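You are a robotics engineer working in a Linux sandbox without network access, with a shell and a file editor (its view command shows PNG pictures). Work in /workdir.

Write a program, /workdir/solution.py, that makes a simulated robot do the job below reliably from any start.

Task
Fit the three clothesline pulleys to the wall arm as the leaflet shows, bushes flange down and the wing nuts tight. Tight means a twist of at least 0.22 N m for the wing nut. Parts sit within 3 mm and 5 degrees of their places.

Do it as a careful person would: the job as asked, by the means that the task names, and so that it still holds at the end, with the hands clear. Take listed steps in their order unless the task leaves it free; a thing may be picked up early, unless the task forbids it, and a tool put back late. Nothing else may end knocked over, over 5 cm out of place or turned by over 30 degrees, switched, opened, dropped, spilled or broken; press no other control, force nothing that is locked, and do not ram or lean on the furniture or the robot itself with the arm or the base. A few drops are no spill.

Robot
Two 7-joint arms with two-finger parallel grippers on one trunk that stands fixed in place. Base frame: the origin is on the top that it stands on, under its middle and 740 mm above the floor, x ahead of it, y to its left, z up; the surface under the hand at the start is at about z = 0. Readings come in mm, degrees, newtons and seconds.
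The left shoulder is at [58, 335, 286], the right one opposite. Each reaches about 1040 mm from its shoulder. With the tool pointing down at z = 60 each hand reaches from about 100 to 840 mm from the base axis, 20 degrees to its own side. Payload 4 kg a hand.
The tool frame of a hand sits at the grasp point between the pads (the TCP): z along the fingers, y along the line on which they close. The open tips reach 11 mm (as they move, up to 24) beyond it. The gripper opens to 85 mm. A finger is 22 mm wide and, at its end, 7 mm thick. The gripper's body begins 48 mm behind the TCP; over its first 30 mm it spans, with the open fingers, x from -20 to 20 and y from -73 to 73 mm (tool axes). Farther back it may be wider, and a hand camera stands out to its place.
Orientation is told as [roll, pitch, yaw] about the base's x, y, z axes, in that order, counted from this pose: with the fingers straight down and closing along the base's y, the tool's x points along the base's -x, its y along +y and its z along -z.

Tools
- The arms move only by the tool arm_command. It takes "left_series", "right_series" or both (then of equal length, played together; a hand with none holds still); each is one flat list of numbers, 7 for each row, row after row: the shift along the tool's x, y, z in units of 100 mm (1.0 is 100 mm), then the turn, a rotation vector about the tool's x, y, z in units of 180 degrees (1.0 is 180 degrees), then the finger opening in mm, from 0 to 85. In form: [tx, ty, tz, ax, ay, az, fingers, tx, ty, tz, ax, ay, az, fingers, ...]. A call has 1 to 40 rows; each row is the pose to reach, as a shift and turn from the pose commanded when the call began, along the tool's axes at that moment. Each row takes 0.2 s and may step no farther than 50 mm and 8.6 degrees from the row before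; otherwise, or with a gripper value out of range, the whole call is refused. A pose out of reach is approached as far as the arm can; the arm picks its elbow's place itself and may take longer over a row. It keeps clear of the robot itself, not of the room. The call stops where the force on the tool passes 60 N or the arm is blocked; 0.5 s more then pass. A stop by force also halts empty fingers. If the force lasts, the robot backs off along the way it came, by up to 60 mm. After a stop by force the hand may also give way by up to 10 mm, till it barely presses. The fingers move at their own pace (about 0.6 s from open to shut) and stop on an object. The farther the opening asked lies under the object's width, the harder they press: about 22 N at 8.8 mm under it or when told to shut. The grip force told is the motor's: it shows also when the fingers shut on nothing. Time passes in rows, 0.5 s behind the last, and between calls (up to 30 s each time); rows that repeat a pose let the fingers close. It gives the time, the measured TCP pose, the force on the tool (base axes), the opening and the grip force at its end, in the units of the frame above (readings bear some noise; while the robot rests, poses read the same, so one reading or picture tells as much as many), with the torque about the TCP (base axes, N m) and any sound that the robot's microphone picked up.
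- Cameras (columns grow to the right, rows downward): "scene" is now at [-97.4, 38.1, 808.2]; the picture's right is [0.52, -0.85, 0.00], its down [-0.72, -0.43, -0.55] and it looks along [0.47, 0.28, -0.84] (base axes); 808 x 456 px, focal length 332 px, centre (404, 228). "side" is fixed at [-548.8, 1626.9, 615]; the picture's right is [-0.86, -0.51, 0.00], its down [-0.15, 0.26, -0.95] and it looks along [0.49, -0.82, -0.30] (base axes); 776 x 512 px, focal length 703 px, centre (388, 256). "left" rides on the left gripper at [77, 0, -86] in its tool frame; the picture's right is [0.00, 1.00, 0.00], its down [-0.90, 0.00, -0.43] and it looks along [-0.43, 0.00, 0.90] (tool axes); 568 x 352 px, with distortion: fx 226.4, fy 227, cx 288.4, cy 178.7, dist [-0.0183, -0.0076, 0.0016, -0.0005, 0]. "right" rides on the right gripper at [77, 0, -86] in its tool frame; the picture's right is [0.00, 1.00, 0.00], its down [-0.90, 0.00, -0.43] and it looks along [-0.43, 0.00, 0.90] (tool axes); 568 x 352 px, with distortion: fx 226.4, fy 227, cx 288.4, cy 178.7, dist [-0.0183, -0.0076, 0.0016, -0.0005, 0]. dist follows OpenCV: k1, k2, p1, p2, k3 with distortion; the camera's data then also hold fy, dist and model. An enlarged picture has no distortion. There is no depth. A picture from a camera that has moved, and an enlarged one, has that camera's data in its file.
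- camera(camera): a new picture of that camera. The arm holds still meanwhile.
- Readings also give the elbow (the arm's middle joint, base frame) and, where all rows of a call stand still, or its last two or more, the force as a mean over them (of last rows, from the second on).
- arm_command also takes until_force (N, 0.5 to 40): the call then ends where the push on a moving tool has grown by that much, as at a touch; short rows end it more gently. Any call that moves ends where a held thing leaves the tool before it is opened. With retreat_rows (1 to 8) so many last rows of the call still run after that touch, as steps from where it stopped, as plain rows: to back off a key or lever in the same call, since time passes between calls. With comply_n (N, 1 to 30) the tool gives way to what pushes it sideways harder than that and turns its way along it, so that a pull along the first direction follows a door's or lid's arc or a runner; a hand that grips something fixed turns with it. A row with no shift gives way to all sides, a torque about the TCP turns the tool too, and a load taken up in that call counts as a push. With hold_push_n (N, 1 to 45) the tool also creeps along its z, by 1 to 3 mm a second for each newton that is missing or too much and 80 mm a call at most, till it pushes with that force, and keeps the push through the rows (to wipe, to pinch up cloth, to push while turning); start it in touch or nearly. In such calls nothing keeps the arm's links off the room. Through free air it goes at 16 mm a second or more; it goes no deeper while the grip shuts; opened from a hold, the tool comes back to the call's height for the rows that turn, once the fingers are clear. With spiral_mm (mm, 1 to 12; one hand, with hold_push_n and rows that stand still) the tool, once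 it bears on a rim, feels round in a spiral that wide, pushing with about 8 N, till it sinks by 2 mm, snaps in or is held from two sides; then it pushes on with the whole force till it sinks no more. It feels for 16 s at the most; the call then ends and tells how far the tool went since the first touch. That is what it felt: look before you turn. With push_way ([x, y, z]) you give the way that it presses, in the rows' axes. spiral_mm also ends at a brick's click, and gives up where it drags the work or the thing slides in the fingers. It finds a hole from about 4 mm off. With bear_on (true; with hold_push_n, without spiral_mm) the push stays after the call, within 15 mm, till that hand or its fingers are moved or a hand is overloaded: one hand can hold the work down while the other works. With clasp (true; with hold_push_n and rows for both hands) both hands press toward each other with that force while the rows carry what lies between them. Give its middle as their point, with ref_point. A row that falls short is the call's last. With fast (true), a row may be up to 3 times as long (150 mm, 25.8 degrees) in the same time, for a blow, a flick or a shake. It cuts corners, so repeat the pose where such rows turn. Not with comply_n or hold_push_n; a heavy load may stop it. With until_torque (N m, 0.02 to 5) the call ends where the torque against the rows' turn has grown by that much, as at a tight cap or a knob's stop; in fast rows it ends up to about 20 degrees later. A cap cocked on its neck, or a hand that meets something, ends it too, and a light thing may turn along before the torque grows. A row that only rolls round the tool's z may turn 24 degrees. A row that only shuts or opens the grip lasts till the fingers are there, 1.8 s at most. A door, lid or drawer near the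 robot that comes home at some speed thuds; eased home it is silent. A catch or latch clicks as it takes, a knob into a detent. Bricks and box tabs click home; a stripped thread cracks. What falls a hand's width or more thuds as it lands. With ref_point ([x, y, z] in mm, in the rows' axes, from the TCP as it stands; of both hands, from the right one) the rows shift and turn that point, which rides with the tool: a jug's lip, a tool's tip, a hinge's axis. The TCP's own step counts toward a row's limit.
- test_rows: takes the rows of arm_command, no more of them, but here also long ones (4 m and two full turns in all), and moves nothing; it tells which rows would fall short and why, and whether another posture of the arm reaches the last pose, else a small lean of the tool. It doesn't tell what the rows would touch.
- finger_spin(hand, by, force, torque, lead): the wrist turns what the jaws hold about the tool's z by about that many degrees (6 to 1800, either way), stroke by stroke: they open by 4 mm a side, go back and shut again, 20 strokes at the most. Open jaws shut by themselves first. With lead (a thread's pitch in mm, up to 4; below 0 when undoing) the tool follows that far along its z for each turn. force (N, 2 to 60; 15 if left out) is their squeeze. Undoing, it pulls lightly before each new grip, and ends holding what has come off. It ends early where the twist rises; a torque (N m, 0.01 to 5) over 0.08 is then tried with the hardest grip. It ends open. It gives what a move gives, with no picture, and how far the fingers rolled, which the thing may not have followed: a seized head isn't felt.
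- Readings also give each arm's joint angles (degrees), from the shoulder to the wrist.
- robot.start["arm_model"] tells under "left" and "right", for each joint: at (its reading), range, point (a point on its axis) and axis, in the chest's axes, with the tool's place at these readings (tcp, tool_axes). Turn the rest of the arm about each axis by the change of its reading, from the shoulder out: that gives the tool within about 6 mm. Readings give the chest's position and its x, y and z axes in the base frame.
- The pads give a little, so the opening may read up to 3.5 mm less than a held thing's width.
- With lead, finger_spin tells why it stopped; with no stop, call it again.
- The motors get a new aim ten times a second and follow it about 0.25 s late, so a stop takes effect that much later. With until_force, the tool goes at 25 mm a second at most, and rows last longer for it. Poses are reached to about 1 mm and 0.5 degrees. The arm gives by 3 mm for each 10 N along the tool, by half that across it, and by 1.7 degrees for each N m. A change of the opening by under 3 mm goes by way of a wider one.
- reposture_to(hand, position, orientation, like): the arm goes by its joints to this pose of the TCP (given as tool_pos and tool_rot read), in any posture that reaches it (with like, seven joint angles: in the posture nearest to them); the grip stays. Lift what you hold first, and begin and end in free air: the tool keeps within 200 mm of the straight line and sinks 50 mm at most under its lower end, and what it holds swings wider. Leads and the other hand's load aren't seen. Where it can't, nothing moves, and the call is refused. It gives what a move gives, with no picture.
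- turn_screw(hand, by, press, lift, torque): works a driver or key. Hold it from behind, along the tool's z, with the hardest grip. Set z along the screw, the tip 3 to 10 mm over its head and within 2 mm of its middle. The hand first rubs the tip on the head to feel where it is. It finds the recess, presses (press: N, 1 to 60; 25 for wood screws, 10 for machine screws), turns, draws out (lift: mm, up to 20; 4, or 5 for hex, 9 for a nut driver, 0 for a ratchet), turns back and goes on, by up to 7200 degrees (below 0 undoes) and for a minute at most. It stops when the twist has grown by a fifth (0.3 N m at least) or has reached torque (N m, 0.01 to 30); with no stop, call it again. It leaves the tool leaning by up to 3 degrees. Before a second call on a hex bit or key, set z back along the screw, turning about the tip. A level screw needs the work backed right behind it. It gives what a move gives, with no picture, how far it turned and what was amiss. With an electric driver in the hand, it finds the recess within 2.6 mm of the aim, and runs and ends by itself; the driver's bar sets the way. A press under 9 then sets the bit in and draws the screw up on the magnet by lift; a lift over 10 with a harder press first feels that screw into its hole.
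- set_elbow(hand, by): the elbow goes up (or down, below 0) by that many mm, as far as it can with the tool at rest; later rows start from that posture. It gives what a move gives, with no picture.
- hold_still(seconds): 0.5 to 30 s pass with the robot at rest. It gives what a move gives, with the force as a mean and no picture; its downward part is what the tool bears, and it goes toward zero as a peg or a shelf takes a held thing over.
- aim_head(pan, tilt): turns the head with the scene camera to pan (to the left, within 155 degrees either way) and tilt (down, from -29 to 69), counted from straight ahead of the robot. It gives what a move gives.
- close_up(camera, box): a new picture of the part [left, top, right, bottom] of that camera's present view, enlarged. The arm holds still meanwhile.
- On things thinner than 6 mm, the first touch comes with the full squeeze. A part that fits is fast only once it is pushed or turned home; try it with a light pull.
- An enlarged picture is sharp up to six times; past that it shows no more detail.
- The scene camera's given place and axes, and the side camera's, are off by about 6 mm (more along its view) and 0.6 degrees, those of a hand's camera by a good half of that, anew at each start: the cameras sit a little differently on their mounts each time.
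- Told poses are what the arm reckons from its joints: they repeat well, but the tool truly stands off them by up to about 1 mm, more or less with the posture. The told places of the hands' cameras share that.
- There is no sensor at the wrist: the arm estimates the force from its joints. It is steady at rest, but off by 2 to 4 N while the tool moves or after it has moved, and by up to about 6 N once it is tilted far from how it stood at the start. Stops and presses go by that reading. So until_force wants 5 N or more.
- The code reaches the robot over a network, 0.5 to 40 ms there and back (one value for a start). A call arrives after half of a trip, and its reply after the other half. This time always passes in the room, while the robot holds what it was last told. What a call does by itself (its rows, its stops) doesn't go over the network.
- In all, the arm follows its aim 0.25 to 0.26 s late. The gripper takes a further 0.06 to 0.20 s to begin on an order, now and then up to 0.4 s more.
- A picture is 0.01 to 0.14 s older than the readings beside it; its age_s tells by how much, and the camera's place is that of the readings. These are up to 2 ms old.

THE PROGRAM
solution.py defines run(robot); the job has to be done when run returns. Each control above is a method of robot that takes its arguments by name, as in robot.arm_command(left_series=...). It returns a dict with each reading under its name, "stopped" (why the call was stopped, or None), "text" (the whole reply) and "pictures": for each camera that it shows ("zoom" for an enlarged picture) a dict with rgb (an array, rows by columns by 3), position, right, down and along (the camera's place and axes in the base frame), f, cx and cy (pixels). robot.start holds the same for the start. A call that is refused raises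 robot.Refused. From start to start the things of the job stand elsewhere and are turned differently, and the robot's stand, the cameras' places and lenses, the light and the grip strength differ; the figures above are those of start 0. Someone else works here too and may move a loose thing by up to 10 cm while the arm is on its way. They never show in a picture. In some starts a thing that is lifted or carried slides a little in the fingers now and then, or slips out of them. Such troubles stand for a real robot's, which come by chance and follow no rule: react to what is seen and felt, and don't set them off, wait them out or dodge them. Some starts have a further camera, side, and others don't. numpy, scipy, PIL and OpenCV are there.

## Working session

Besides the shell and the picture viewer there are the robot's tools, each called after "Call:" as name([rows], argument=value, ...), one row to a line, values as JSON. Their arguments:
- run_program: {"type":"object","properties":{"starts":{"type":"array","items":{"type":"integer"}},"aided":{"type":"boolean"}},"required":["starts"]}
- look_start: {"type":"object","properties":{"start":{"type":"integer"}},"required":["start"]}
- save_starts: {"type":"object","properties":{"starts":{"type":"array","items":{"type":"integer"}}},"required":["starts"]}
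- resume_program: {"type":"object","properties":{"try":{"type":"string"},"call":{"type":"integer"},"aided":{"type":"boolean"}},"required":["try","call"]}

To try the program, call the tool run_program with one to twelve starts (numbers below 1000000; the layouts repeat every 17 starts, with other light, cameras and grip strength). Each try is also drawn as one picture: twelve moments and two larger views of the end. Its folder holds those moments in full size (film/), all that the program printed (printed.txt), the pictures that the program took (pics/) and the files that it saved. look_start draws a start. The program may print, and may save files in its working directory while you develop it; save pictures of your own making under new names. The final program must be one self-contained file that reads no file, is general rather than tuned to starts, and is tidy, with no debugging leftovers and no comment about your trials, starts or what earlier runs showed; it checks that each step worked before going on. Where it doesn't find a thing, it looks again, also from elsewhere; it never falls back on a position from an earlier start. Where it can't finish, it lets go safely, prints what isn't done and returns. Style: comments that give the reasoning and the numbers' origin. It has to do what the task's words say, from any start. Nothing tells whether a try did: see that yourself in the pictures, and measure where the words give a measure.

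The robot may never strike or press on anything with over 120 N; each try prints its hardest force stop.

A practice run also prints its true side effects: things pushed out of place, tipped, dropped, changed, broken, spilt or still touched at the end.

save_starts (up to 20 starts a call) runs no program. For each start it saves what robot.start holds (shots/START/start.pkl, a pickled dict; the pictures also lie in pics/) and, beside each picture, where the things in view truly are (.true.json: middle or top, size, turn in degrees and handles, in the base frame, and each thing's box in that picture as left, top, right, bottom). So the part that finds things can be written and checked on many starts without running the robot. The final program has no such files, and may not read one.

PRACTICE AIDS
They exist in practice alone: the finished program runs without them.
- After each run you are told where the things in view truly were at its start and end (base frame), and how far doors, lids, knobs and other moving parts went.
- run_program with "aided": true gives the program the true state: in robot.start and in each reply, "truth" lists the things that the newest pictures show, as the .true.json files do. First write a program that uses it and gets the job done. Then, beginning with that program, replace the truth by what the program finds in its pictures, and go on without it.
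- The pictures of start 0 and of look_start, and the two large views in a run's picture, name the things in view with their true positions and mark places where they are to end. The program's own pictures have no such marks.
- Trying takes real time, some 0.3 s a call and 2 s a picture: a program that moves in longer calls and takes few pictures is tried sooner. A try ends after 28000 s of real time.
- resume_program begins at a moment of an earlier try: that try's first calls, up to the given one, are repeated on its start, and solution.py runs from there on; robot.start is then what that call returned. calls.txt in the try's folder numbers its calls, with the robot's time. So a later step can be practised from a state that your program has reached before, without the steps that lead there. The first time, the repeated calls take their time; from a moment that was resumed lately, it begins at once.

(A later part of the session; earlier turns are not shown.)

```bash
cd /workdir && cat src/75_finding.py src/80_survey.py
```

```text
# ---------------------------------------------------------------------------
# Finding things in pictures. The table is blue, and nothing on it is.
# ---------------------------------------------------------------------------

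LEAFLET_OUTLINE = np.array([(0, -1, 0), (0, -1, 0) + LEAFLET_TOP / LEAFLET_HALF_WIDTH,
                            (0, 1, 0) + LEAFLET_TOP / LEAFLET_HALF_WIDTH, (0, 1, 0)]) * LEAFLET_HALF_WIDTH
DECK_OUTLINE = np.array([(-180, -27, DECK_Z), (140, -27, DECK_Z), (140, 27, DECK_Z), (-180, 27, DECK_Z)])
GOOD_FIT = 0.45    # the support of a right model is 0.55 to 0.9, that of a wrong one about 0.3
GOOD_CLUE = 0.25   # the clues to a part are 0.3 to 1.5, those of the bare table 0 to 0.3
# Bushes are orange and guards green: the mix of levels that shows it, and a limit halfway
# between the parts' values and the table's.
WARMTH = (1, 0, -1)
TINTS = {BUSHES: (WARMTH, 0.55), GUARDS: ((-1, 1, 0), 0.13)}
CELL = 4           # mm; the table is searched for clues at this spacing
# Leeways: what rests on the table may shift and turn about the upright; what leans may lie anyhow.
RESTING, LEANING = (9, 9, 0.5, 0.2, 0.2, 5), (9, 9, 9, 10, 10, 10)


def blueness(levels):
    return levels @ (-1, -1, 2)


def find_table(views):
    """The table's pose: the rectangle of its size that holds the most blue, as seen from above."""
    cell, half = 20, 1500
    x, y = np.meshgrid(span(half, cell), span(half, cell))
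    ground = np.dstack([x, y, 0 * x])
    blue = np.array([view.sample(blueness(view.levels()), ground) for view in views])
    # What lies right before the robot is mostly table, and what lies far off is not.
    near = np.nanpercentile(blue[:, length(ground - 250 * X) < 350], 70)
    far = np.nanmedian(blue[:, length(ground) > 1100])
    votes = np.sign(np.nansum(np.sign(blue - (0.45 * near + 0.55 * far)), 0)).astype(np.float32)
    found = []
    for yaw in span(90, 1.5):
        pixels = (ground @ turn(yaw * Z).T)[..., :2].astype(np.float32) / cell + half / cell
        shares = cv2.blur(cv2.remap(votes, pixels, None, cv2.INTER_LINEAR), [2 * side // cell + 1 for side in TABLE_HALF])
        found.append((shares.max(), upright(0, 0, 0, yaw) @ frame(ground.reshape(-1, 3)[shares.argmax()])))
    share, table = best_fit(found)
    # The robot stands near the free edge, so the wall is on the far side of the middle.
    return share, table if table[:3, 3] @ table[:3, 0] > 0 else table @ upright(0, 0, 0, 180)


def find_leaflet(view, about, shifts, turns, band):
    yaws = heading(about[:3, 0]) + span(turns, 5)
    return find_outline(view, view.levels().mean(2), LEAFLET_OUTLINE, 0.3, yaws, apply(about, grid(band, *shifts)), band)


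def find_deck(view, about, shifts):
    places = apply(about, grid(12, *shifts))
    return find_outline(view, -blueness(view.levels()), DECK_OUTLINE, 0.15, span(90, 4), places, 12)


def contrasts(view, table):
    """Each pixel's levels over those of the bare table round it."""
    rows, columns = np.indices(view.blocked.shape)
    ground = apply(inverse(table), view.on_level(np.dstack([columns, rows]), 0))
    bare = np.all(np.abs(ground[..., :2]) < TABLE_HALF, -1) & (view.blocked == 0)
    filled = np.where(bare[..., None], view.rgb, np.median(view.rgb[bare], 0) if bare.any() else 0)
    # The median spans at least 126 mm, twice the size of the largest part.
    around = cv2.medianBlur(shrunk(np.uint8(filled), 6 * max(view.scale, 1)), 21)
    return view.levels() - np.log(cv2.resize(around, tuple(view.size)) + 8.0)


def tinted(contrast, kind, share=1.0):
    """The pixels that have at least this share of the kind's tint."""
    way, limit = TINTS[kind]
    return contrast @ way >= share * limit


def crookedness(view, contrast):
    """How strongly edges run more than one way near each pixel, as a shadow's or the deck's do not."""
    free = cv2.erode(1 - view.blocked, np.ones((11, 11)))
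    gx, gy = (cv2.Sobel(np.float32(contrast.mean(2)), cv2.CV_32F, *order, scale=1 / 8) * free
              for order in ((1, 0), (0, 1)))
    xx, yy, xy = (cv2.GaussianBlur(product, (0, 0), 5 * view.scale) for product in (gx * gx, gy * gy, gx * gy))
    return np.sqrt(np.maximum((xx + yy) / 2 - np.hypot((xx - yy) / 2, xy), 0))


def likeliest(view, contrast, kind, area, half):
    """The strongest clue to a part of the kind within the half sizes round a pose, and its place."""
    blur = kind.radius() / 2
    if kind in TINTS:
        clues = tinted(contrast, kind)
    elif kind is SHEAVES:  # cream: warm even in the shade, bright even in glare, and not plain as the deck is
        clues = (contrast[..., 0] > np.where(contrast @ WARMTH > 0.1, -0.1, 0.35)) * 20 * crookedness(view, contrast)
    else:  # nuts mirror what is round them, and show only by their many edges
        clues, blur = 10 * crookedness(view, contrast), CELL
    x, y = np.meshgrid(span(half[0], CELL), span(half[1], CELL))
    places = apply(area, np.dstack([x, y, np.full(x.shape, 0.7 * kind.height)]))
    clues = np.nan_to_num(view.sample(clues, places)) * (view.pixels_per_mm(places) > 0.35)
    clues = cv2.GaussianBlur(clues, (0, 0), blur / CELL)
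    return clues.max(), places.reshape(-1, 3)[clues.argmax()]


def come_to_rest(view, kind, pose):
    """The part as it must lie if it is seen at this pose, with its axes named in one fixed way."""
    if kind is SHEAVES and tilt(pose) > 90:  # it is the same both ways up
        pose = pose @ frame(kind.height * Z, turn(180 * X))
    if tilt(pose) < 8:
        pose = levelled(pose)
    elif tilt(pose) > 172:
        pose = levelled(pose @ frame(axes=turn(180 * X))) @ frame(axes=turn(180 * X))
    if not kind.period:  # the y of a round part lies level
        pose = pose @ upright(0, 0, 0, heading(pose[2, :3]))
    # Its size tells its distance only roughly; unless it lies on something, the table tells it.
    lowest, ray = apply(pose, kind.shape.corners)[:, 2].min(), pose[:3, 3] - view.eye
    return Part(kind, shifted(pose, -ray * lowest / ray[2]) if lowest < 6 else pose)


def find_resting(view, kind, axes, place):
    """Looks for the part near the place, with these axes or any turn of them about the upright."""
    turns = kind.turns(90) if axes[2, 2] ** 2 > 0.99 else [180 * Z]
    return locate(view, kind.shape, kind.lying(axes, place), (20 * X, 20 * Y), RESTING, turns)


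def find_leaning(view, kind, place):
    """Looks for the part near the place, tipped in any way and at any height."""
    rolls = (0, 45, 90, 135) if kind.period else [0]
    poses = [kind.lying(turn(bearing * Z) @ tipped(angle, roll), place) for bearing, angle, roll
             in itertools.product(range(0, 360, 15), range(0, 91 if kind is SHEAVES else 181, 15), rolls)]
    step = kind.radius() / 10
    rough = search(view, kind.shape, poses, grid(step, 20 * X, 20 * Y), step)[:8]
    return best_fit(locate(view, kind.shape, pose, (5 * step * X, 5 * step * Y), LEANING, 6 * np.eye(3))
                    for _, pose in rough)


def identify(view, kind, point, table, thorough):
    """The part of the kind that stands near the point or, if thorough, lies there anyhow; else None."""
    place = view.on_level(view.project(point), kind.height / 2)
    if thorough and kind in TINTS:
        # Among so many poses, some would fit the edges of other things.
        own = cv2.medianBlur(np.uint8(tinted(contrasts(view, table), kind, 0.7)), 5)
        view.heeded = np.float32(cv2.distanceTransform(1 - own, cv2.DIST_L2, 3) < 3 * view.scale)
    support, pose = best_fit(find_resting(view, kind, axes, place) for axes in kind.rests[:None if thorough else 1])
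    if thorough and support < 0.8:
        leaning = find_leaning(view, kind, place)
        support, pose = best_fit([(support, pose), (leaning[0] - 0.1, leaning[1])])
    return come_to_rest(view, kind, pose) if support > GOOD_FIT else None


# ---------------------------------------------------------------------------
# Looking: keeps the world's record true to what the cameras show.
# ---------------------------------------------------------------------------


class Survey:
    def __init__(self, link, world, mover):
        self.link, self.world, self.mover = link, world, mover
        self.head = link.readings["head pan, tilt"]
        self.cells = grid(25, (TABLE_HALF[0] - 25) * X, (TABLE_HALF[1] - 25) * Y)  # in the table's frame
        self.promise = np.ones(len(self.cells))  # how much a look at each cell is worth
        self.astray = set()                      # kinds of which a part may have tumbled

    def block_robot(self, sight, stance=None):
        """Blocks the robot as it stands, or as it would with one arm at the stance."""
        balls = [np.vstack([stance.balls, pedestal_balls(arm.hand)]) if stance and stance.arm is arm else arm.balls()
                 for arm in self.mover.arms]
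        sight.block_balls(np.vstack([MAST_BALLS, *balls]), 4)
        return sight

    def block_furniture(self, sight):
        """Blocks the leaflet and all that rises above the deck."""
        for box in self.world.leaflet_solids(self.world.doubt) + self.world.wall_arm_solids()[1:]:
            sight.block(points_in(box, HAND_ERROR / 2))
        return sight

    # --- The room and the wall arm ---

    def head_view(self, pan):
        self.link.call("aim_head", pan=float(self.head[0] + pan), tilt=float(self.head[1]))
        rows, columns = self.link.robot.start["pictures"]["scene"]["rgb"].shape[:2]
        reply = self.link.call("close_up", camera="scene", box=[0, 0, columns, rows])
        return self.block_robot(View(reply["pictures"]["zoom"]))

    def find_room(self):
        """Finds table, leaflet and wall arm roughly, with the head."""
        for arm in self.mover.arms:  # above the leaflet, wherever it stands
            arm.move(shifted(arm.aim, Z * max(LEAFLET_TOP[2] + 110 - arm.aim[2, 3], 0)), stride=30.0)
        views = [self.head_view(pan) for pan in (-50, 50, 0)]
        share, table = find_table(views)
        whole = (TABLE_HALF[0] * X, TABLE_HALF[1] * Y)
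        for view in reversed(views):
            leaflet_score, leaflet = find_leaflet(view, table, whole, 45, 16)
            view.block(apply(leaflet, LEAFLET_OUTLINE))
            deck_score, deck = find_deck(view, table, whole)
            if share > 0.25 and min(leaflet_score, deck_score) > 0.5:
                self.world.table, self.world.leaflet, self.world.wall_arm = table, leaflet, deck
                self.expect_near(deck, 400)
                return
        self.head = (self.head[0] + 20, self.head[1] - 4)
        raise Trouble("table, leaflet and wall arm are not all seen")

    def go_to_see(self, worth):
        """Takes a hand to the high posture whose sight is worth most for its time.

        Returns that arm, or None if no sight is worth anything.
        """
        stances = []
        for arm in self.mover.arms:
            for stance in self.mover.airy_stances(arm, (280, 430, 580), (-120, -60, 0, 60, 120)):
                value = worth(self.block_robot(arm.camera.sight(stance.pose), stance))
                if value > 0:
                    stances.append(stance._replace(cost=(40 + self.mover.effort(stance)) / value))
        return self.mover.travel(stances, lambda stance: stance.cost).arm if stances else None

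    def overview(self, points):
        """A hand's picture that shows as many of these points as may be."""
        arm = self.go_to_see(lambda sight: (sight.sees(points, 25).mean() ** 2
                                            * min(sight.pixels_per_mm(points).min(), 0.45)))
        if arm is None:
            raise Trouble("no hand can get a view of the work")
        return self.block_robot(arm.camera.whole())

    def measure_leaflet(self):
        outline = apply(self.world.leaflet, LEAFLET_OUTLINE)
        view = self.overview(np.vstack([np.linspace(a, b, 5) for a, b in zip(outline, np.roll(outline, 1, 0))]))
        score, leaflet = find_leaflet(view, self.world.leaflet, (60 * X, 60 * Y), 5, 12)
        if score < 0.5:
            raise Trouble("the leaflet is not seen well")
        self.world.leaflet, self.world.doubt = leaflet, HAND_ERROR

    def measure_wall_arm(self):
        """Finds the wall arm from above. It may have been moved by 100 mm since it was last seen."""
        world = self.world
        view = self.overview(apply(world.wall_arm, grid(50, 200 * X, 50 * Y) - 20 * X))
        view.block(apply(world.leaflet, LEAFLET_OUTLINE))
        score, deck = find_deck(view, world.wall_arm, (160 * X, 130 * Y))
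        # The deck is the same both ways round; the wall plate tells its ends apart.
        support, pose = best_fit(locate(view, WALL_ARM, way, (10 * X, 10 * Y), (9, 9, 0.5, 0.1, 0.1, 2),
                                        screens=[part.screen() for part in replace(world, wall_arm=way).stacks()])
                                 for way in (deck, deck @ upright(-40, 0, 0, 180)))
        if score < 0.4 or support < GOOD_FIT:
            raise Trouble("the wall arm is not seen well")
        world.wall_arm, world.wall_arm_sure = upright(*pose[:2, 3], 0, heading(pose[:3, 0])), True

    def refit_wall_arm(self, arm, index):
        """From above a stud: the deck's edges give the wall arm's turn, and that stud its place."""
        world, axes = self.world, self.world.wall_arm[:3, :3]
        view = self.block_robot(arm.camera.whole())
        for part in world.stacks():
            view.block(points_in(part.solid(), 2))
        support, pose = locate(view, WALL_ARM, world.wall_arm, [10 * axes[:, 1]], (0.1, 3, 0.3, 0.1, 0.1, 2), axes=axes)
        self.trust_wall_arm(support > GOOD_FIT)
        world.wall_arm = upright(*pose[:2, 3], 0, heading(pose[:3, 0]))

        def anchor(shape, pose, shifts, screens):
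            view = arm.camera.around(apply(pose, shape.middle), shape.radius + 22)
            support, found = locate(view, shape, pose, shifts, (9, 9, 0.1, 0.1, 0.1, 1),
                                    screens=[arm.finger_screen(), arm.held().screen(), *screens])
            # A stud's thread glitters, so its support can be as low as 0.45.
            if support > GOOD_FIT - 0.1:
                world.wall_arm = shifted(world.wall_arm, (found - pose)[:3, 3] * (1, 1, 0))
            return support > GOOD_FIT - 0.1

        # The top part is easy to find but has 1 mm of play; then the stud's end is not mistaken.
        shifts = (12 * axes[:, 0], 4 * axes[:, 1])
        if world.fitted[index]:
            self.trust_wall_arm(anchor(*world.stack(index)[-1].screen(), shifts, [(STUD, world.stud(index))]))
            anchor(STUD, world.stud(index), (1.5 * X, 1.5 * Y), [part.screen() for part in world.stack(index)])
        else:
            self.trust_wall_arm(anchor(STUD, world.stud(index), shifts, []))

    def trust_wall_arm(self, seen):
        if not seen:
            self.world.wall_arm_sure = False
            raise Trouble("the wall arm is not where it was")

    # --- Loose parts ---

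    def expect_near(self, pose, reach):
        """Makes all the table worth a look again, and most of all what lies within reach of the pose."""
        distances = length((apply(self.world.table, self.cells) - pose[:3, 3])[:, :2])
        self.promise = np.maximum(self.promise, 1 + 50 * np.exp(-(distances / reach) ** 2))

    def lose(self, part):
        """Notes that the part has fallen or been moved, and may now lie anyhow."""
        self.world.loose = [other for other in self.world.loose if other is not part]
        self.astray.add(part.kind)
        self.expect_near(part.pose, 120)

    def covered(self, sight):
        """The cells of the table on which a part would show well."""
        points = apply(self.world.table, self.cells) + 10 * Z
        return sight.sees(points, 20) & (sight.pixels_per_mm(points) > 0.4)

    def scan(self, arm):
        """Adds to the record the missing parts that this hand sees, and any that has come near it."""
        world = self.world
        view = self.block_furniture(self.block_robot(arm.camera.whole()))
        self.promise[self.covered(view)] = 0
        contrast, blocked = contrasts(view, world.table), view.blocked
        for kind in filter(world.lacking, KINDS):
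            thorough, view.blocked = kind in self.astray and world.misses(kind), blocked.copy()
            if not thorough:
                view.block(points_in(world.wall_arm_solids()[0], HAND_ERROR / 2))
            for _ in range(7):
                for part in world.loose:
                    view.block(points_in(part.solid(), 5))
                area = world.table, np.subtract(TABLE_HALF, 15 if thorough else 60)
                if not world.misses(kind):
                    area = upright(*arm.aim[:2, 3]), (80, 80)
                clue, place = likeliest(view, contrast, kind, *area)
                if clue < GOOD_CLUE * (0.8 if thorough else 1):
                    break
                view.block(place + grid(16, 16 * X, 16 * Y))
                self.note(identify(arm.camera.around(place, 55), kind, place, world.table, thorough))

    def note(self, part):
        world = self.world
        if part is None or any(length(part.middle() - known.middle()) < 15 for known in world.loose):
            return
        index = world.stud_through(part)
        if index is None:
            world.loose.append(part)
        elif index in world.lacking(part.kind):
            world.unchecked.add(index)

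    def search(self, kind):
        """Looks over the table until all parts of the kind are known, or all of it is seen."""
        world = self.world
        while world.misses(kind) and not world.unchecked:
            before = self.promise.sum()
            arm = self.go_to_see(lambda sight: self.promise[self.covered(self.block_furniture(sight))].sum())
            if arm:
                self.scan(arm)
            if world.misses(kind) and self.promise.sum() > before - 5:
                self.lose(Part(kind, world.wall_arm))
                if not world.of_kind(kind):
                    world.unchecked.update(world.lacking(kind))
                    raise Trouble(f"no {kind.name} is to be seen")
                return

    def refit_loose(self, arm, part):
        view = arm.camera.around(part.middle(), part.kind.radius() + 25)
        seen = identify(view, part.kind, part.middle(), self.world.table, part.kind in self.astray)
        if seen is None:
            self.lose(part)
            raise Trouble(f"the {part.kind.name} is no longer there")
        part.pose = seen.pose

    def calibrate(self, arm):
        """Finds where the hand's camera truly sits, from one part seen from three sides."""
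        world, hand = self.world, hand_balls(arm.opening())
        parts = [part for part in world.loose if part.stands()] + [top for index in range(3) for top in world.stack(index)[-1:]]
        for part in sorted(parts, key=lambda part: apart(part.pose, arm.pose()) + 5 * part.pose[2, 3]):
            routes = [[hover_over(part.pose @ upright(0, 0, 0, yaw + more) @ frame(axes=FINGERS_DOWN), hand)
                       for more in (0, 0, 45, 90, 135, 180)] for yaw in range(0, 360, 30)]
            stances = self.mover.stances(arm, routes, arm.opening(), [])
            if stances:
                break
        else:
            raise Trouble(f"the {arm.hand} hand has no part to adjust its camera on")
        self.mover.travel(stances)
        sightings = []
        for angle in (0, 90, 90):
            if angle:
                arm.roll(-angle)
            view = arm.camera.around(part.middle(), part.kind.radius() + 22)
            support, pose = locate(view, part.kind.shape, part.pose, (16 * X, 16 * Y), (9, 9, 9, 0.3, 0.3, 5),
                                   part.kind.turns(8), [arm.finger_screen()])
            if support < GOOD_FIT:
                self.trust_wall_arm(part.stands())
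                self.lose(part)
                raise Trouble(f"the {part.kind.name} is no longer there")
            sightings.append((view.told, apply(inverse(view.pose), pose[:3, 3])))

        def misses(guess):
            # Over so small a range of distances, a turn of the camera acts as a shift does.
            place = np.r_[guess[3:], part.pose[2, 3]]
            return np.concatenate([apply(told, guess[:3] + seen) - place for told, seen in sightings])

        fit = least_squares(misses, np.r_[0, 0, 0, part.pose[:2, 3]])
        if length(fit.fun.reshape(-1, 3)[:, :2]).max() > 1.2:
            raise Trouble("the three views of a part do not agree")
        arm.camera.mounting, arm.camera.calibrated = frame(fit.x[:3]), True

    # --- Parts in the fingers and on the studs ---

    def refit_load(self, arm):
        """Measures how the part sits in the fingers. It can slide and tip only between the pads."""
        part, axes, screens = arm.held(), arm.pose()[:3, :3], [arm.finger_screen()]
        view = arm.camera.around(part.middle(), part.kind.radius() + 16)
        shape, (x, y, z) = part.kind.shape, axes.T
        firm = locate(view, shape, part.pose, (4 * x, y), (3, 1, 0.1, 0.2, 0.2, 2), screens=screens, axes=axes)
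        slid = locate(view, shape, part.pose, (12 * x, y, 12 * z), (3, 1, 3, 1, 6, 2), [40 * y], screens, axes)
        support, pose = best_fit([firm, (slid[0] - 0.05, slid[1])])
        if support < GOOD_FIT:
            raise Trouble(f"the {part.kind.name} does not sit as it should in the fingers")
        arm.load.pose = inverse(arm.pose()) @ pose

    def find_on_stud(self, arm, index, part, turns, height_leeway):
        """The pose in the stud's frame at which this part of it is seen, or None if it is not."""
        stud, kind = self.world.stud(index), part.kind
        view = arm.camera.around(apply(stud, part.middle()), kind.radius() + 14)
        screens = [arm.finger_screen(), (STUD, stud)]
        screens += [other.screen() for other in self.world.stack(index) if other.kind is not kind]
        support, pose = locate(view, kind.shape, stud @ part.pose, (8 * X, 8 * Y), (4, 4, height_leeway, 0.5, 0.5, 5),
                               kind.turns(turns), screens)
        return inverse(stud) @ pose if support > GOOD_FIT and apart(pose, stud) < 8 else None

    def inspect_stud(self, arm, index):
        """Records a part that is newly on the stud, as fitted if it sits right; tells whether there is one."""
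        world, kind = self.world, self.world.next_kind(index)
        pose = self.find_on_stud(arm, index, Part(kind, upright(0, 0, kind.seat_z)), 90, 3)
        if pose is None:
            return False
        world.unchecked.discard(index)
        yaw = heading(pose[:3, 0])
        # A guard that is not square to the deck stands on it, 7 mm too high.
        if kind is NUTS or (pose[2, 3] < kind.seat_z + 4 and (kind is not GUARDS or abs(wrapped(yaw, 180)) < 5)):
            height = np.clip(pose[2, 3], NUT_TIGHT_Z, kind.seat_z) if kind is NUTS else kind.seat_z
            world.fitted[index].append(Part(kind, upright(0, 0, height, yaw)))
        else:
            world.loose.append(Part(kind, world.stud(index) @ pose))
            self.astray.add(kind)
        return True

    def doubt_nut(self, index, reason):
        """Ends the step, to look anew for the wall arm and for the nut on this stud."""
        self.world.fitted[index].pop()
        self.world.unchecked.add(index)
        self.world.wall_arm_sure = False
        raise Trouble(reason)

    def follow_nut(self, arm, index, turns):
        """Looks where the nut is now. That shows, too, if the wall arm has given way a little."""
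        world, nut = self.world, self.world.fitted[index][-1]
        pose = self.find_on_stud(arm, index, nut, turns, 0.5)
        if pose is None:
            self.doubt_nut(index, "the wing nut is not seen on its stud")
        world.wall_arm = world.wall_arm @ frame(pose[:3, 3] * (1, 1, 0))
        nut.pose = upright(0, 0, np.clip(pose[2, 3], NUT_TIGHT_Z, NUTS.seat_z), heading(pose[:3, 0]))
```

```bash
cd /workdir && cat src/90_job.py
```

```text
# ---------------------------------------------------------------------------
# The job.
# ---------------------------------------------------------------------------

# The hand leans only where it could not reach otherwise, or to stand up a part that has tumbled.
LEANS = (0, -5, 5, -10, 10, -17, 17, -25, 25, -33, 33, -40)
STUD_LEAN, MOST_LEAN = 26, 63
RELAY_COST = 30.0   # seconds for putting a part down and taking it anew
SET_BACK = 45.0     # so far back, a held part does not hide the stud from the hand's camera
HUB_WIDTH = 18.0
PASS_WINGS = 56.0   # the opening at which the fingers go round the 41 mm wings
STROKE = 210.0      # a half turn, and the play of the wings between the pads
TWIST = 0.5         # N m: the 0.22 that is asked for, and twice the reading's noise

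Way = namedtuple("Way", "arm load cost")  # a way of holding a part


def tool_poses(place, load, most_lean=MOST_LEAN):
    """The tool's poses with its load at the place, for each turn that leaves the part the same."""
    poses = [place @ upright(0, 0, 0, yaw) @ inverse(load.pose) for yaw in load.kind.yaws()]
    return [pose for pose in poses if angle_between(pose[:3, 2], -Z) < most_lean]


def by_cost(way):
    return way.cost


class Planner:
    """Works out where and how the hands can work. It moves nothing."""

    def __init__(self, world, mover):
        self.world, self.mover = world, mover

    def pick_stances(self, arm, load, part):
        routes = [descent(pose, hand_balls(load.opening())) for pose in tool_poses(part.pose, load)]
        clutter = self.world.clutter_solids(but_part=part, but_stud=self.world.stud_through(part))
        return self.mover.stances(arm, routes, load.opening(), clutter)

    def stud_stances(self, arm, load, index):
        kind, stud = load.kind, self.world.stud(index, load.kind.seat_z)
        carried, routes = carried_balls(load.opening(), load), []
        for yaw in range(0, 180, 15) if kind is NUTS else [0]:
            for pose in tool_poses(stud @ upright(0, 0, 0, yaw), load, STUD_LEAN):
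                routes.append(descent(pose, carried, SET_BACK))
                if kind is NUTS:  # it gets a quarter turn before it is let go
                    routes[-1] += [turned_about(pose, stud[:3, 3], angle * Z) for angle in (-45, -90)]
        return self.mover.stances(arm, routes, load.opening(), self.world.clutter_solids(but_stud=index), load)

    def table_stances(self, arm, load, rest, near, suits):
        """Stances for putting the load down in the open, with the axes of the rest, as suits(part) wants."""
        world, kind = self.world, load.kind
        spots = apply(world.table, grid(50, (TABLE_HALF[0] - 100) * X, (TABLE_HALF[1] - 100) * Y))
        balls = np.c_[spots + 15 * Z, np.full(len(spots), kind.radius())]
        pedestals = np.vstack([MAST_BALLS, *map(pedestal_balls, SHOULDERS)])
        free = np.minimum(gaps(balls, world.clutter_solids() + world.room_solids()) - 40, ball_gaps(balls, pedestals) - 80)
        spots = sorted(spots[free > 0], key=lambda spot: length(spot - near))
        bearings = range(0, 360 if rest[2, 2] < 0.99 else kind.period or 1, 45)
        carried = carried_balls(load.opening(), load)
        for spot, bearing in itertools.product(spots[:60], bearings):
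            place = kind.lying(turn(bearing * Z) @ rest, spot)
            routes = [descent(pose, carried) for pose in tool_poses(place, load, MOST_LEAN + 10)]
            found = self.mover.stances(arm, routes, load.opening(), world.clutter_solids(), load)
            if cheapest(found) < 5 and suits(Part(kind, place)):
                return found
        return []

    def turning_stances(self, arms, index, shift=0 * X):
        """Stances whose pose is the end of a stroke, and whose hover is above its beginning."""
        world = replace(self.world, wall_arm=shifted(self.world.wall_arm, shift))
        routes = []
        for yaw in range(0, 360, 15):
            # The tips stay clear of the guard, and well below the hub's top at 11 mm.
            end = world.stud(index, NUT_TIGHT_Z + 3.5 + tip_reach(HUB_WIDTH)) @ frame(axes=turn(yaw * Z) @ FINGERS_DOWN)
            stroke = [end @ upright(0, 0, 0, -angle) for angle in np.linspace(0, STROKE, 9)]
            routes.append([hover_over(stroke[-1], hand_balls(PASS_WINGS)), *stroke])
        return [stance._replace(cost=2 * stance.cost) for arm in arms
                for stance in self.mover.stances(arm, routes, PASS_WINGS, world.clutter_solids(but_stud=index))]

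    def best_shift(self):
        """The shift of the wall arm that best lets the hands turn the nuts that are left."""
        def drawback(shift):
            return length(shift) / 5 + max(cheapest(self.turning_stances(self.mover.arms, index, shift))
                                           for index in set(range(3)) - self.world.tight)

        def is_free(shift):
            rim = apply(self.world.wall_arm, [*(grid(15, 165 * X, 30 * Y) - 20 * X), *(grid(15, 45 * Y) - 180 * X)])
            balls = np.c_[rim + shift + 10 * Z, np.full(len(rim), 10)]
            others = self.world.room_solids() + [part.solid() for part in self.world.loose]
            return min(gaps(balls, others).min(), ball_gaps(balls, MAST_BALLS).min()) > 0

        if drawback(0 * X) < 15:
            return 0 * X
        shifts = [shift for shift in grid(10, 40 * X, 40 * Y) if 15 < length(shift) < 42 and is_free(shift)]
        return min([0 * X, *shifts], key=drawback)

    def deck_stances(self, shift):
        """Stances for sliding the wall arm. The fingers take the deck halfway between two studs."""
        routes = []
        for x, yaw in itertools.product((-52, 52), (0, 180)):
            pose = self.world.wall_arm @ upright(x, 0, 3 + tip_reach(54), yaw) @ frame(axes=FINGERS_DOWN)
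            routes.append(descent(pose, hand_balls(76.0)) + descent(shifted(pose, shift), hand_balls(76.0)))
        return [stance for arm in self.mover.arms
                for stance in self.mover.stances(arm, routes, 76.0, [part.solid() for part in self.world.loose])]

    def pairing(self, kind):
        """Pairs the standing parts with the studs. Returns the easiest pair as (part, stud, way to
        take it, way to fit it), or None. If the two ways differ, the part is put down between."""
        parts, studs = [part for part in self.world.of_kind(kind) if part.stands()], self.world.lacking(kind)
        if not parts:
            return None
        for leans in (LEANS[:1], LEANS):
            loads = {lean: kind.grip(kind.holds[0], lean) for lean in leans}
            ways = [Way(arm, load, 0.04 * lean ** 2 + self.mover.switch_cost(arm))
                    for arm in self.mover.arms for lean, load in loads.items() if load]
            extra = np.array([way.cost for way in ways])
            taking = np.array([[cheapest(self.pick_stances(arm, load, part)) for arm, load, _ in ways] for part in parts])
            fitting = np.array([[cheapest(self.stud_stances(arm, load, index)) for arm, load, _ in ways] for index in studs])
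            # For each part, stud, way to take and way to fit.
            costs = (taking + extra)[:, None, :, None] + fitting[:, None] + (1 - np.eye(len(ways))) * (RELAY_COST + extra)
            best = costs.min((2, 3))
            pairs = list(zip(*linear_sum_assignment(best)))
            if max(best[pair] for pair in pairs) < 10:
                break
        k, m = min(pairs, key=lambda pair: best[pair])
        take, fit = np.unravel_index(costs[k, m].argmin(), costs.shape[2:])
        return (parts[k], studs[m], ways[take], ways[fit]) if best[k, m] < IMPOSSIBLE else None

    def regrips(self, part, rest):
        """The ways to take the part, as it lies, so that it can be put down with the axes of the rest."""
        kind, ways = part.kind, []
        for hold, lean in itertools.product(kind.holds, range(-180, 180, 6)):
            wrist = turn(hold.yaw * Z) @ turn(lean * Y) @ Z  # the way to it, in the part's frame
            ups = [max((axes[2] @ turn(yaw * Z) for yaw in kind.yaws()), key=wrist.dot)
                   for axes in (part.pose[:3, :3], rest)]
            leans = np.array([angle_between(up, wrist) for up in ups])
            load = leans.max() < MOST_LEAN and kind.grip(hold, lean, ups)
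            for arm in self.mover.arms if load else []:
                cost = cheapest(self.pick_stances(arm, load, part)) + leans @ leans / 200 + 10 * (hold is not kind.holds[0])
                if cost < IMPOSSIBLE:
                    ways.append(Way(arm, load, cost + self.mover.switch_cost(arm)))
        return ways


class Job:
    def __init__(self, robot):
        link = Link(robot)
        self.world = World()
        self.arms = [Arm(link, "left"), Arm(link, "right")]
        self.mover = Mover(self.world, self.arms)
        self.survey = Survey(link, self.world, self.mover)
        self.planner = Planner(self.world, self.mover)

    # --- Handling parts ---

    def pick(self, way, part):
        arm, load, name = way.arm, way.load, part.kind.name
        if not arm.camera.calibrated:
            self.survey.calibrate(arm)

        def look(arm):
            self.survey.refit_loose(arm, part)
            self.survey.scan(arm)

        arm.set_fingers(load.opening())
        stance = self.mover.approach(lambda: self.planner.pick_stances(arm, load, part), look)
        if arm.feel(stance.hover, stance.pose) and arm.pose()[2, 3] > stance.pose[2, 3] + 3:
            self.world.wall_arm_sure = False
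            self.survey.lose(part)
            raise Trouble(f"the fingers met something above the {name}")
        if not arm.close_on(load.width):
            self.survey.lose(part)
            raise Trouble(f"the fingers did not close on the {name}")
        self.world.loose.remove(part)
        arm.load = replace(load)
        self.mover.rise(arm)

    def let_go(self, arm):
        arm.load = None
        arm.set_fingers(arm.opening() + FINGER_SPARE)
        self.mover.rise(arm)

    def put_down(self, arm, rest=None, suits=bool):
        """Puts the held part on a free spot: with the axes of the rest, or else as it hangs."""
        kind, near = arm.load.kind, (arm.aim[:3, 3] + self.world.wall_arm[:3, 3]) / 2
        if rest is None:
            rest = kind.rests[0] if tilt(arm.held().pose) < 25 else arm.held().pose[:3, :3]

        def look(arm):
            self.survey.scan(arm)
            with suppress(Trouble):  # however it sits, the table is found by touch
                self.survey.refit_load(arm)

        stance = self.mover.approach(lambda: self.planner.table_stances(arm, arm.load, rest, near, suits), look)
        if not arm.feel(stance.hover, shifted(stance.pose, 6 * Z)):
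            arm.feel(shifted(stance.pose, -1.5 * Z), stride=2.5)
        if arm.pose()[2, 3] > stance.pose[2, 3] + 20:
            raise Trouble(f"the {kind.name} met something above the table")
        self.world.loose.append(Part(kind, stance.pose @ arm.load.pose))
        self.let_go(arm)

    def rescue(self, part):
        """Stands a part upright in the open. Where that takes two grips, this is the first, and
        leaves the part on its side. Tells whether there is a way."""
        standing, on_side = part.kind.rests[:2]
        for rest, suits in ((standing, bool), (on_side, lambda placed: self.planner.regrips(placed, standing))):
            way = min(self.planner.regrips(part, rest), key=by_cost, default=None)
            if way:
                self.pick(way, part)
                self.put_down(way.arm, rest, suits)
                return True
        return False

    def mount(self, arm, index):
        """Puts the held part on the stud."""
        kind, world = arm.load.kind, self.world

        def look(arm):
            self.survey.refit_wall_arm(arm, index)
            self.survey.refit_load(arm)

        for _ in range(3):
            stance = self.mover.approach(lambda: self.planner.stud_stances(arm, arm.load, index), look)
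            entry = shifted(stance.pose, Z * (STUD_TOP_Z + 4 - kind.seat_z))
            world.unchecked.add(index)
            arm.move(hover_over(stance.pose, arm.carried_balls()), entry, stride=10.0)
            arm.settle()
            arm.feel(entry, shifted(stance.pose, -1.5 * Z), stride=2.5)
            if arm.held().pose[2, 3] < kind.seat_z + 1.8:
                break
            self.mover.rise(arm)
        else:
            raise Trouble(f"the {kind.name} does not go onto the stud")
        if kind is NUTS:
            arm.swing(world.stud(index)[:3, 3], -90)
        self.let_go(arm)
        if not self.survey.inspect_stud(arm, index):
            self.survey.lose(Part(kind, world.stud(index)))
            raise Trouble(f"the {kind.name} is not seen on its stud")

    def check_stud(self, index):
        """Takes a look at a stud on which a part may have come to sit."""
        kind = self.world.next_kind(index)
        loads = filter(None, (kind.grip(kind.holds[0], lean) for lean in (0, -20, 20)))
        stances = [stance for load, arm in itertools.product(loads, self.arms) if arm.camera.calibrated
                   for stance in self.planner.stud_stances(arm, load, index)]
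        self.world.unchecked.discard(index)
        arm = self.mover.travel(stances).arm
        arm.set_fingers(85)
        self.survey.inspect_stud(arm, index)

    def fit_one(self, kind):
        world = self.world
        self.survey.search(kind)
        if world.unchecked or any(self.rescue(part) for part in world.of_kind(kind) if not part.stands()):
            return
        if kind is NUTS and self.shift_wall_arm():
            return
        pair = self.planner.pairing(kind)
        if pair is None:
            if not any(self.rescue(part) for part in world.of_kind(kind) if part.stands()):
                # The record may be wrong about what is in the way.
                world.loose, world.wall_arm_sure = [], False
                self.survey.lose(Part(kind, world.wall_arm))
                raise Trouble(f"no {kind.name} can be brought to a stud")
            return
        part, index, taker, fitter = pair
        self.pick(taker, part)
        if fitter is taker:
            self.mount(taker.arm, index)
        else:
            self.put_down(taker.arm, kind.rests[0],
                          lambda placed: cheapest(self.planner.pick_stances(fitter.arm, fitter.load, placed)) < 4)

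    # --- Tightening ---

    def shift_wall_arm(self):
        """Slides the wall arm a little if a stud is too near the robot or the leaflet for turning
        a nut on it. Tells whether it did."""
        shift = self.planner.best_shift()
        if not shift.any():
            return False
        stance = self.mover.travel(self.planner.deck_stances(shift))
        arm, self.world.wall_arm_sure = stance.arm, False
        arm.set_fingers(76.0)
        if arm.feel(stance.hover, stance.pose) or not arm.close_on(54):
            raise Trouble("the fingers did not close on the wall arm")
        arm.move(shifted(arm.aim, shift), stride=3.0)
        self.let_go(arm)
        return True

    def twist(self, arm, stroke):
        """Turns the gripped nut by the stroke at the most; returns the angle, and whether the twist was reached."""
        start = heading(arm.aim[:3, 0])

        def turned():
            return wrapped(start - heading(arm.aim[:3, 0]) - 90) + 90

        # Pressed down with about 10 N, the light wall arm holds on to the table rather than turn along.
        arm.move(shifted(arm.aim, -4.5 * Z))
        if arm.roll(stroke, until_torque=0.25):
            arm.move(shifted(arm.aim, -4.5 * Z))  # the stop has ended the push
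            twists = [0.0]
            while turned() < stroke:
                arm.roll(3)
                twists.append(arm.reading("torque")[2])
                if np.mean(twists[-2:]) > TWIST:
                    return turned(), True
        return turned(), False

    def tighten(self, index):
        """Runs the nut down by half turns. It is held by its hub with the wings across the
        pads, whose edges then drive the wings; held by its tips it would slip at 0.2 N m."""
        world, nut = self.world, self.world.fitted[index][-1]
        if self.shift_wall_arm():
            return
        best = min(self.planner.turning_stances(self.arms, index), key=self.mover.effort, default=None)
        if best is None:
            raise Trouble("no hand can turn the wing nut")
        arm = best.arm
        if not arm.camera.calibrated:
            self.survey.calibrate(arm)
        arm.set_fingers(PASS_WINGS)
        end = self.mover.approach(lambda: self.planner.turning_stances([arm], index),
                                  lambda _: self.survey.follow_nut(arm, index, 90)).pose
        seat = world.stud(index, NUT_TIGHT_Z)

        def before_end(axis):
            return heading(axis) - heading(end[:3, 1])

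        # The nut has about 13 half turns to go.
        for _ in range(22):
            pose = world.stud(index) @ nut.pose
            now = wrapped(before_end(arm.aim[:3, 1]) - 105) + 105
            if arm.feel(shifted(end, (pose - seat)[:3, 3]) @ upright(0, 0, 0, -now)):
                self.survey.doubt_nut(index, "the fingers met something beside the wing nut")
            # A stroke under 50 degrees could not tighten. The closing pads push the wings into line.
            stroke = min((before_end(pose[:3, 0]) - 50) % 180 + 50, STROKE)
            arm.roll(now - stroke)
            if not arm.close_on(HUB_WIDTH):
                self.survey.doubt_nut(index, "the fingers did not close on the wing nut's hub")
            turned, firm = self.twist(arm, stroke)
            nut.pose = upright(0, 0, -PITCH * turned / 360, -turned) @ nut.pose
            arm.set_fingers(PASS_WINGS)
            self.survey.follow_nut(arm, index, 45)
            if firm:
                if nut.pose[2, 3] > NUT_TIGHT_Z + 3:
                    self.survey.doubt_nut(index, "the wing nut sticks above its seat")
                world.tight.add(index)
                world.wall_arm_sure = False  # the last twist may have turned it
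                return
        raise Trouble("the wing nut does not get tight")

    # --- The order of things ---

    def free_hand(self, arm):
        """Lets go of all but a carried part, and comes up."""
        if arm.has_lost_load():
            self.survey.lose(arm.held())
            arm.load = None
        if not arm.load and arm.fingers == 0:
            self.let_go(arm)
        self.mover.rise(arm)

    def next_step(self):
        """What is to be done next, or None if the job is done."""
        world = self.world
        if world.table is None:
            return self.survey.find_room
        if world.doubt > HAND_ERROR:
            return self.survey.measure_leaflet
        if len(world.tight) == 3:
            return None
        if not world.wall_arm_sure:
            return self.survey.measure_wall_arm
        steps = [partial(self.put_down, arm) for arm in self.arms if arm.load]
        steps += [partial(self.check_stud, index) for index in world.unchecked]
        steps += [partial(self.tighten, index) for index in set(range(3)) - set(world.lacking(NUTS)) - world.tight]
        steps += [partial(self.fit_one, kind) for kind in KINDS if world.lacking(kind)]
        return steps[0]

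    def work(self):
        """Takes one step after another: about 25 if nothing goes wrong."""
        troubles = 0
        for _ in range(90):
            try:
                for arm in self.arms:
                    self.free_hand(arm)
                step = self.next_step()
                if step is None or troubles > 25:
                    return
                step()
            except Trouble as trouble:
                print(f"Trying anew: {trouble}.")
                troubles += 1
                self.mover.shun_last()

    def withdraw(self, arm):
        with suppress(Trouble):
            self.free_hand(arm)
            if arm.load:
                self.put_down(arm)
        with suppress(Trouble):
            if arm.aim[2, 3] < 2 * HOVER_Z:
                self.mover.travel(self.mover.airy_stances(arm, (280, 400), [0]))

    def report(self):
        undone = [f"{kind.name} on stud {index + 1}" for kind in KINDS for index in self.world.lacking(kind)]
        undone += [f"tightening stud {index + 1}" for index in range(3) if index not in self.world.tight]
        print("Not done: " + ", ".join(undone) + "." if undone else "All three pulleys are fitted and tight.")


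def run(robot):
    job = Job(robot)
    job.work()
    for arm in job.arms:
        job.withdraw(arm)
    job.report()
```

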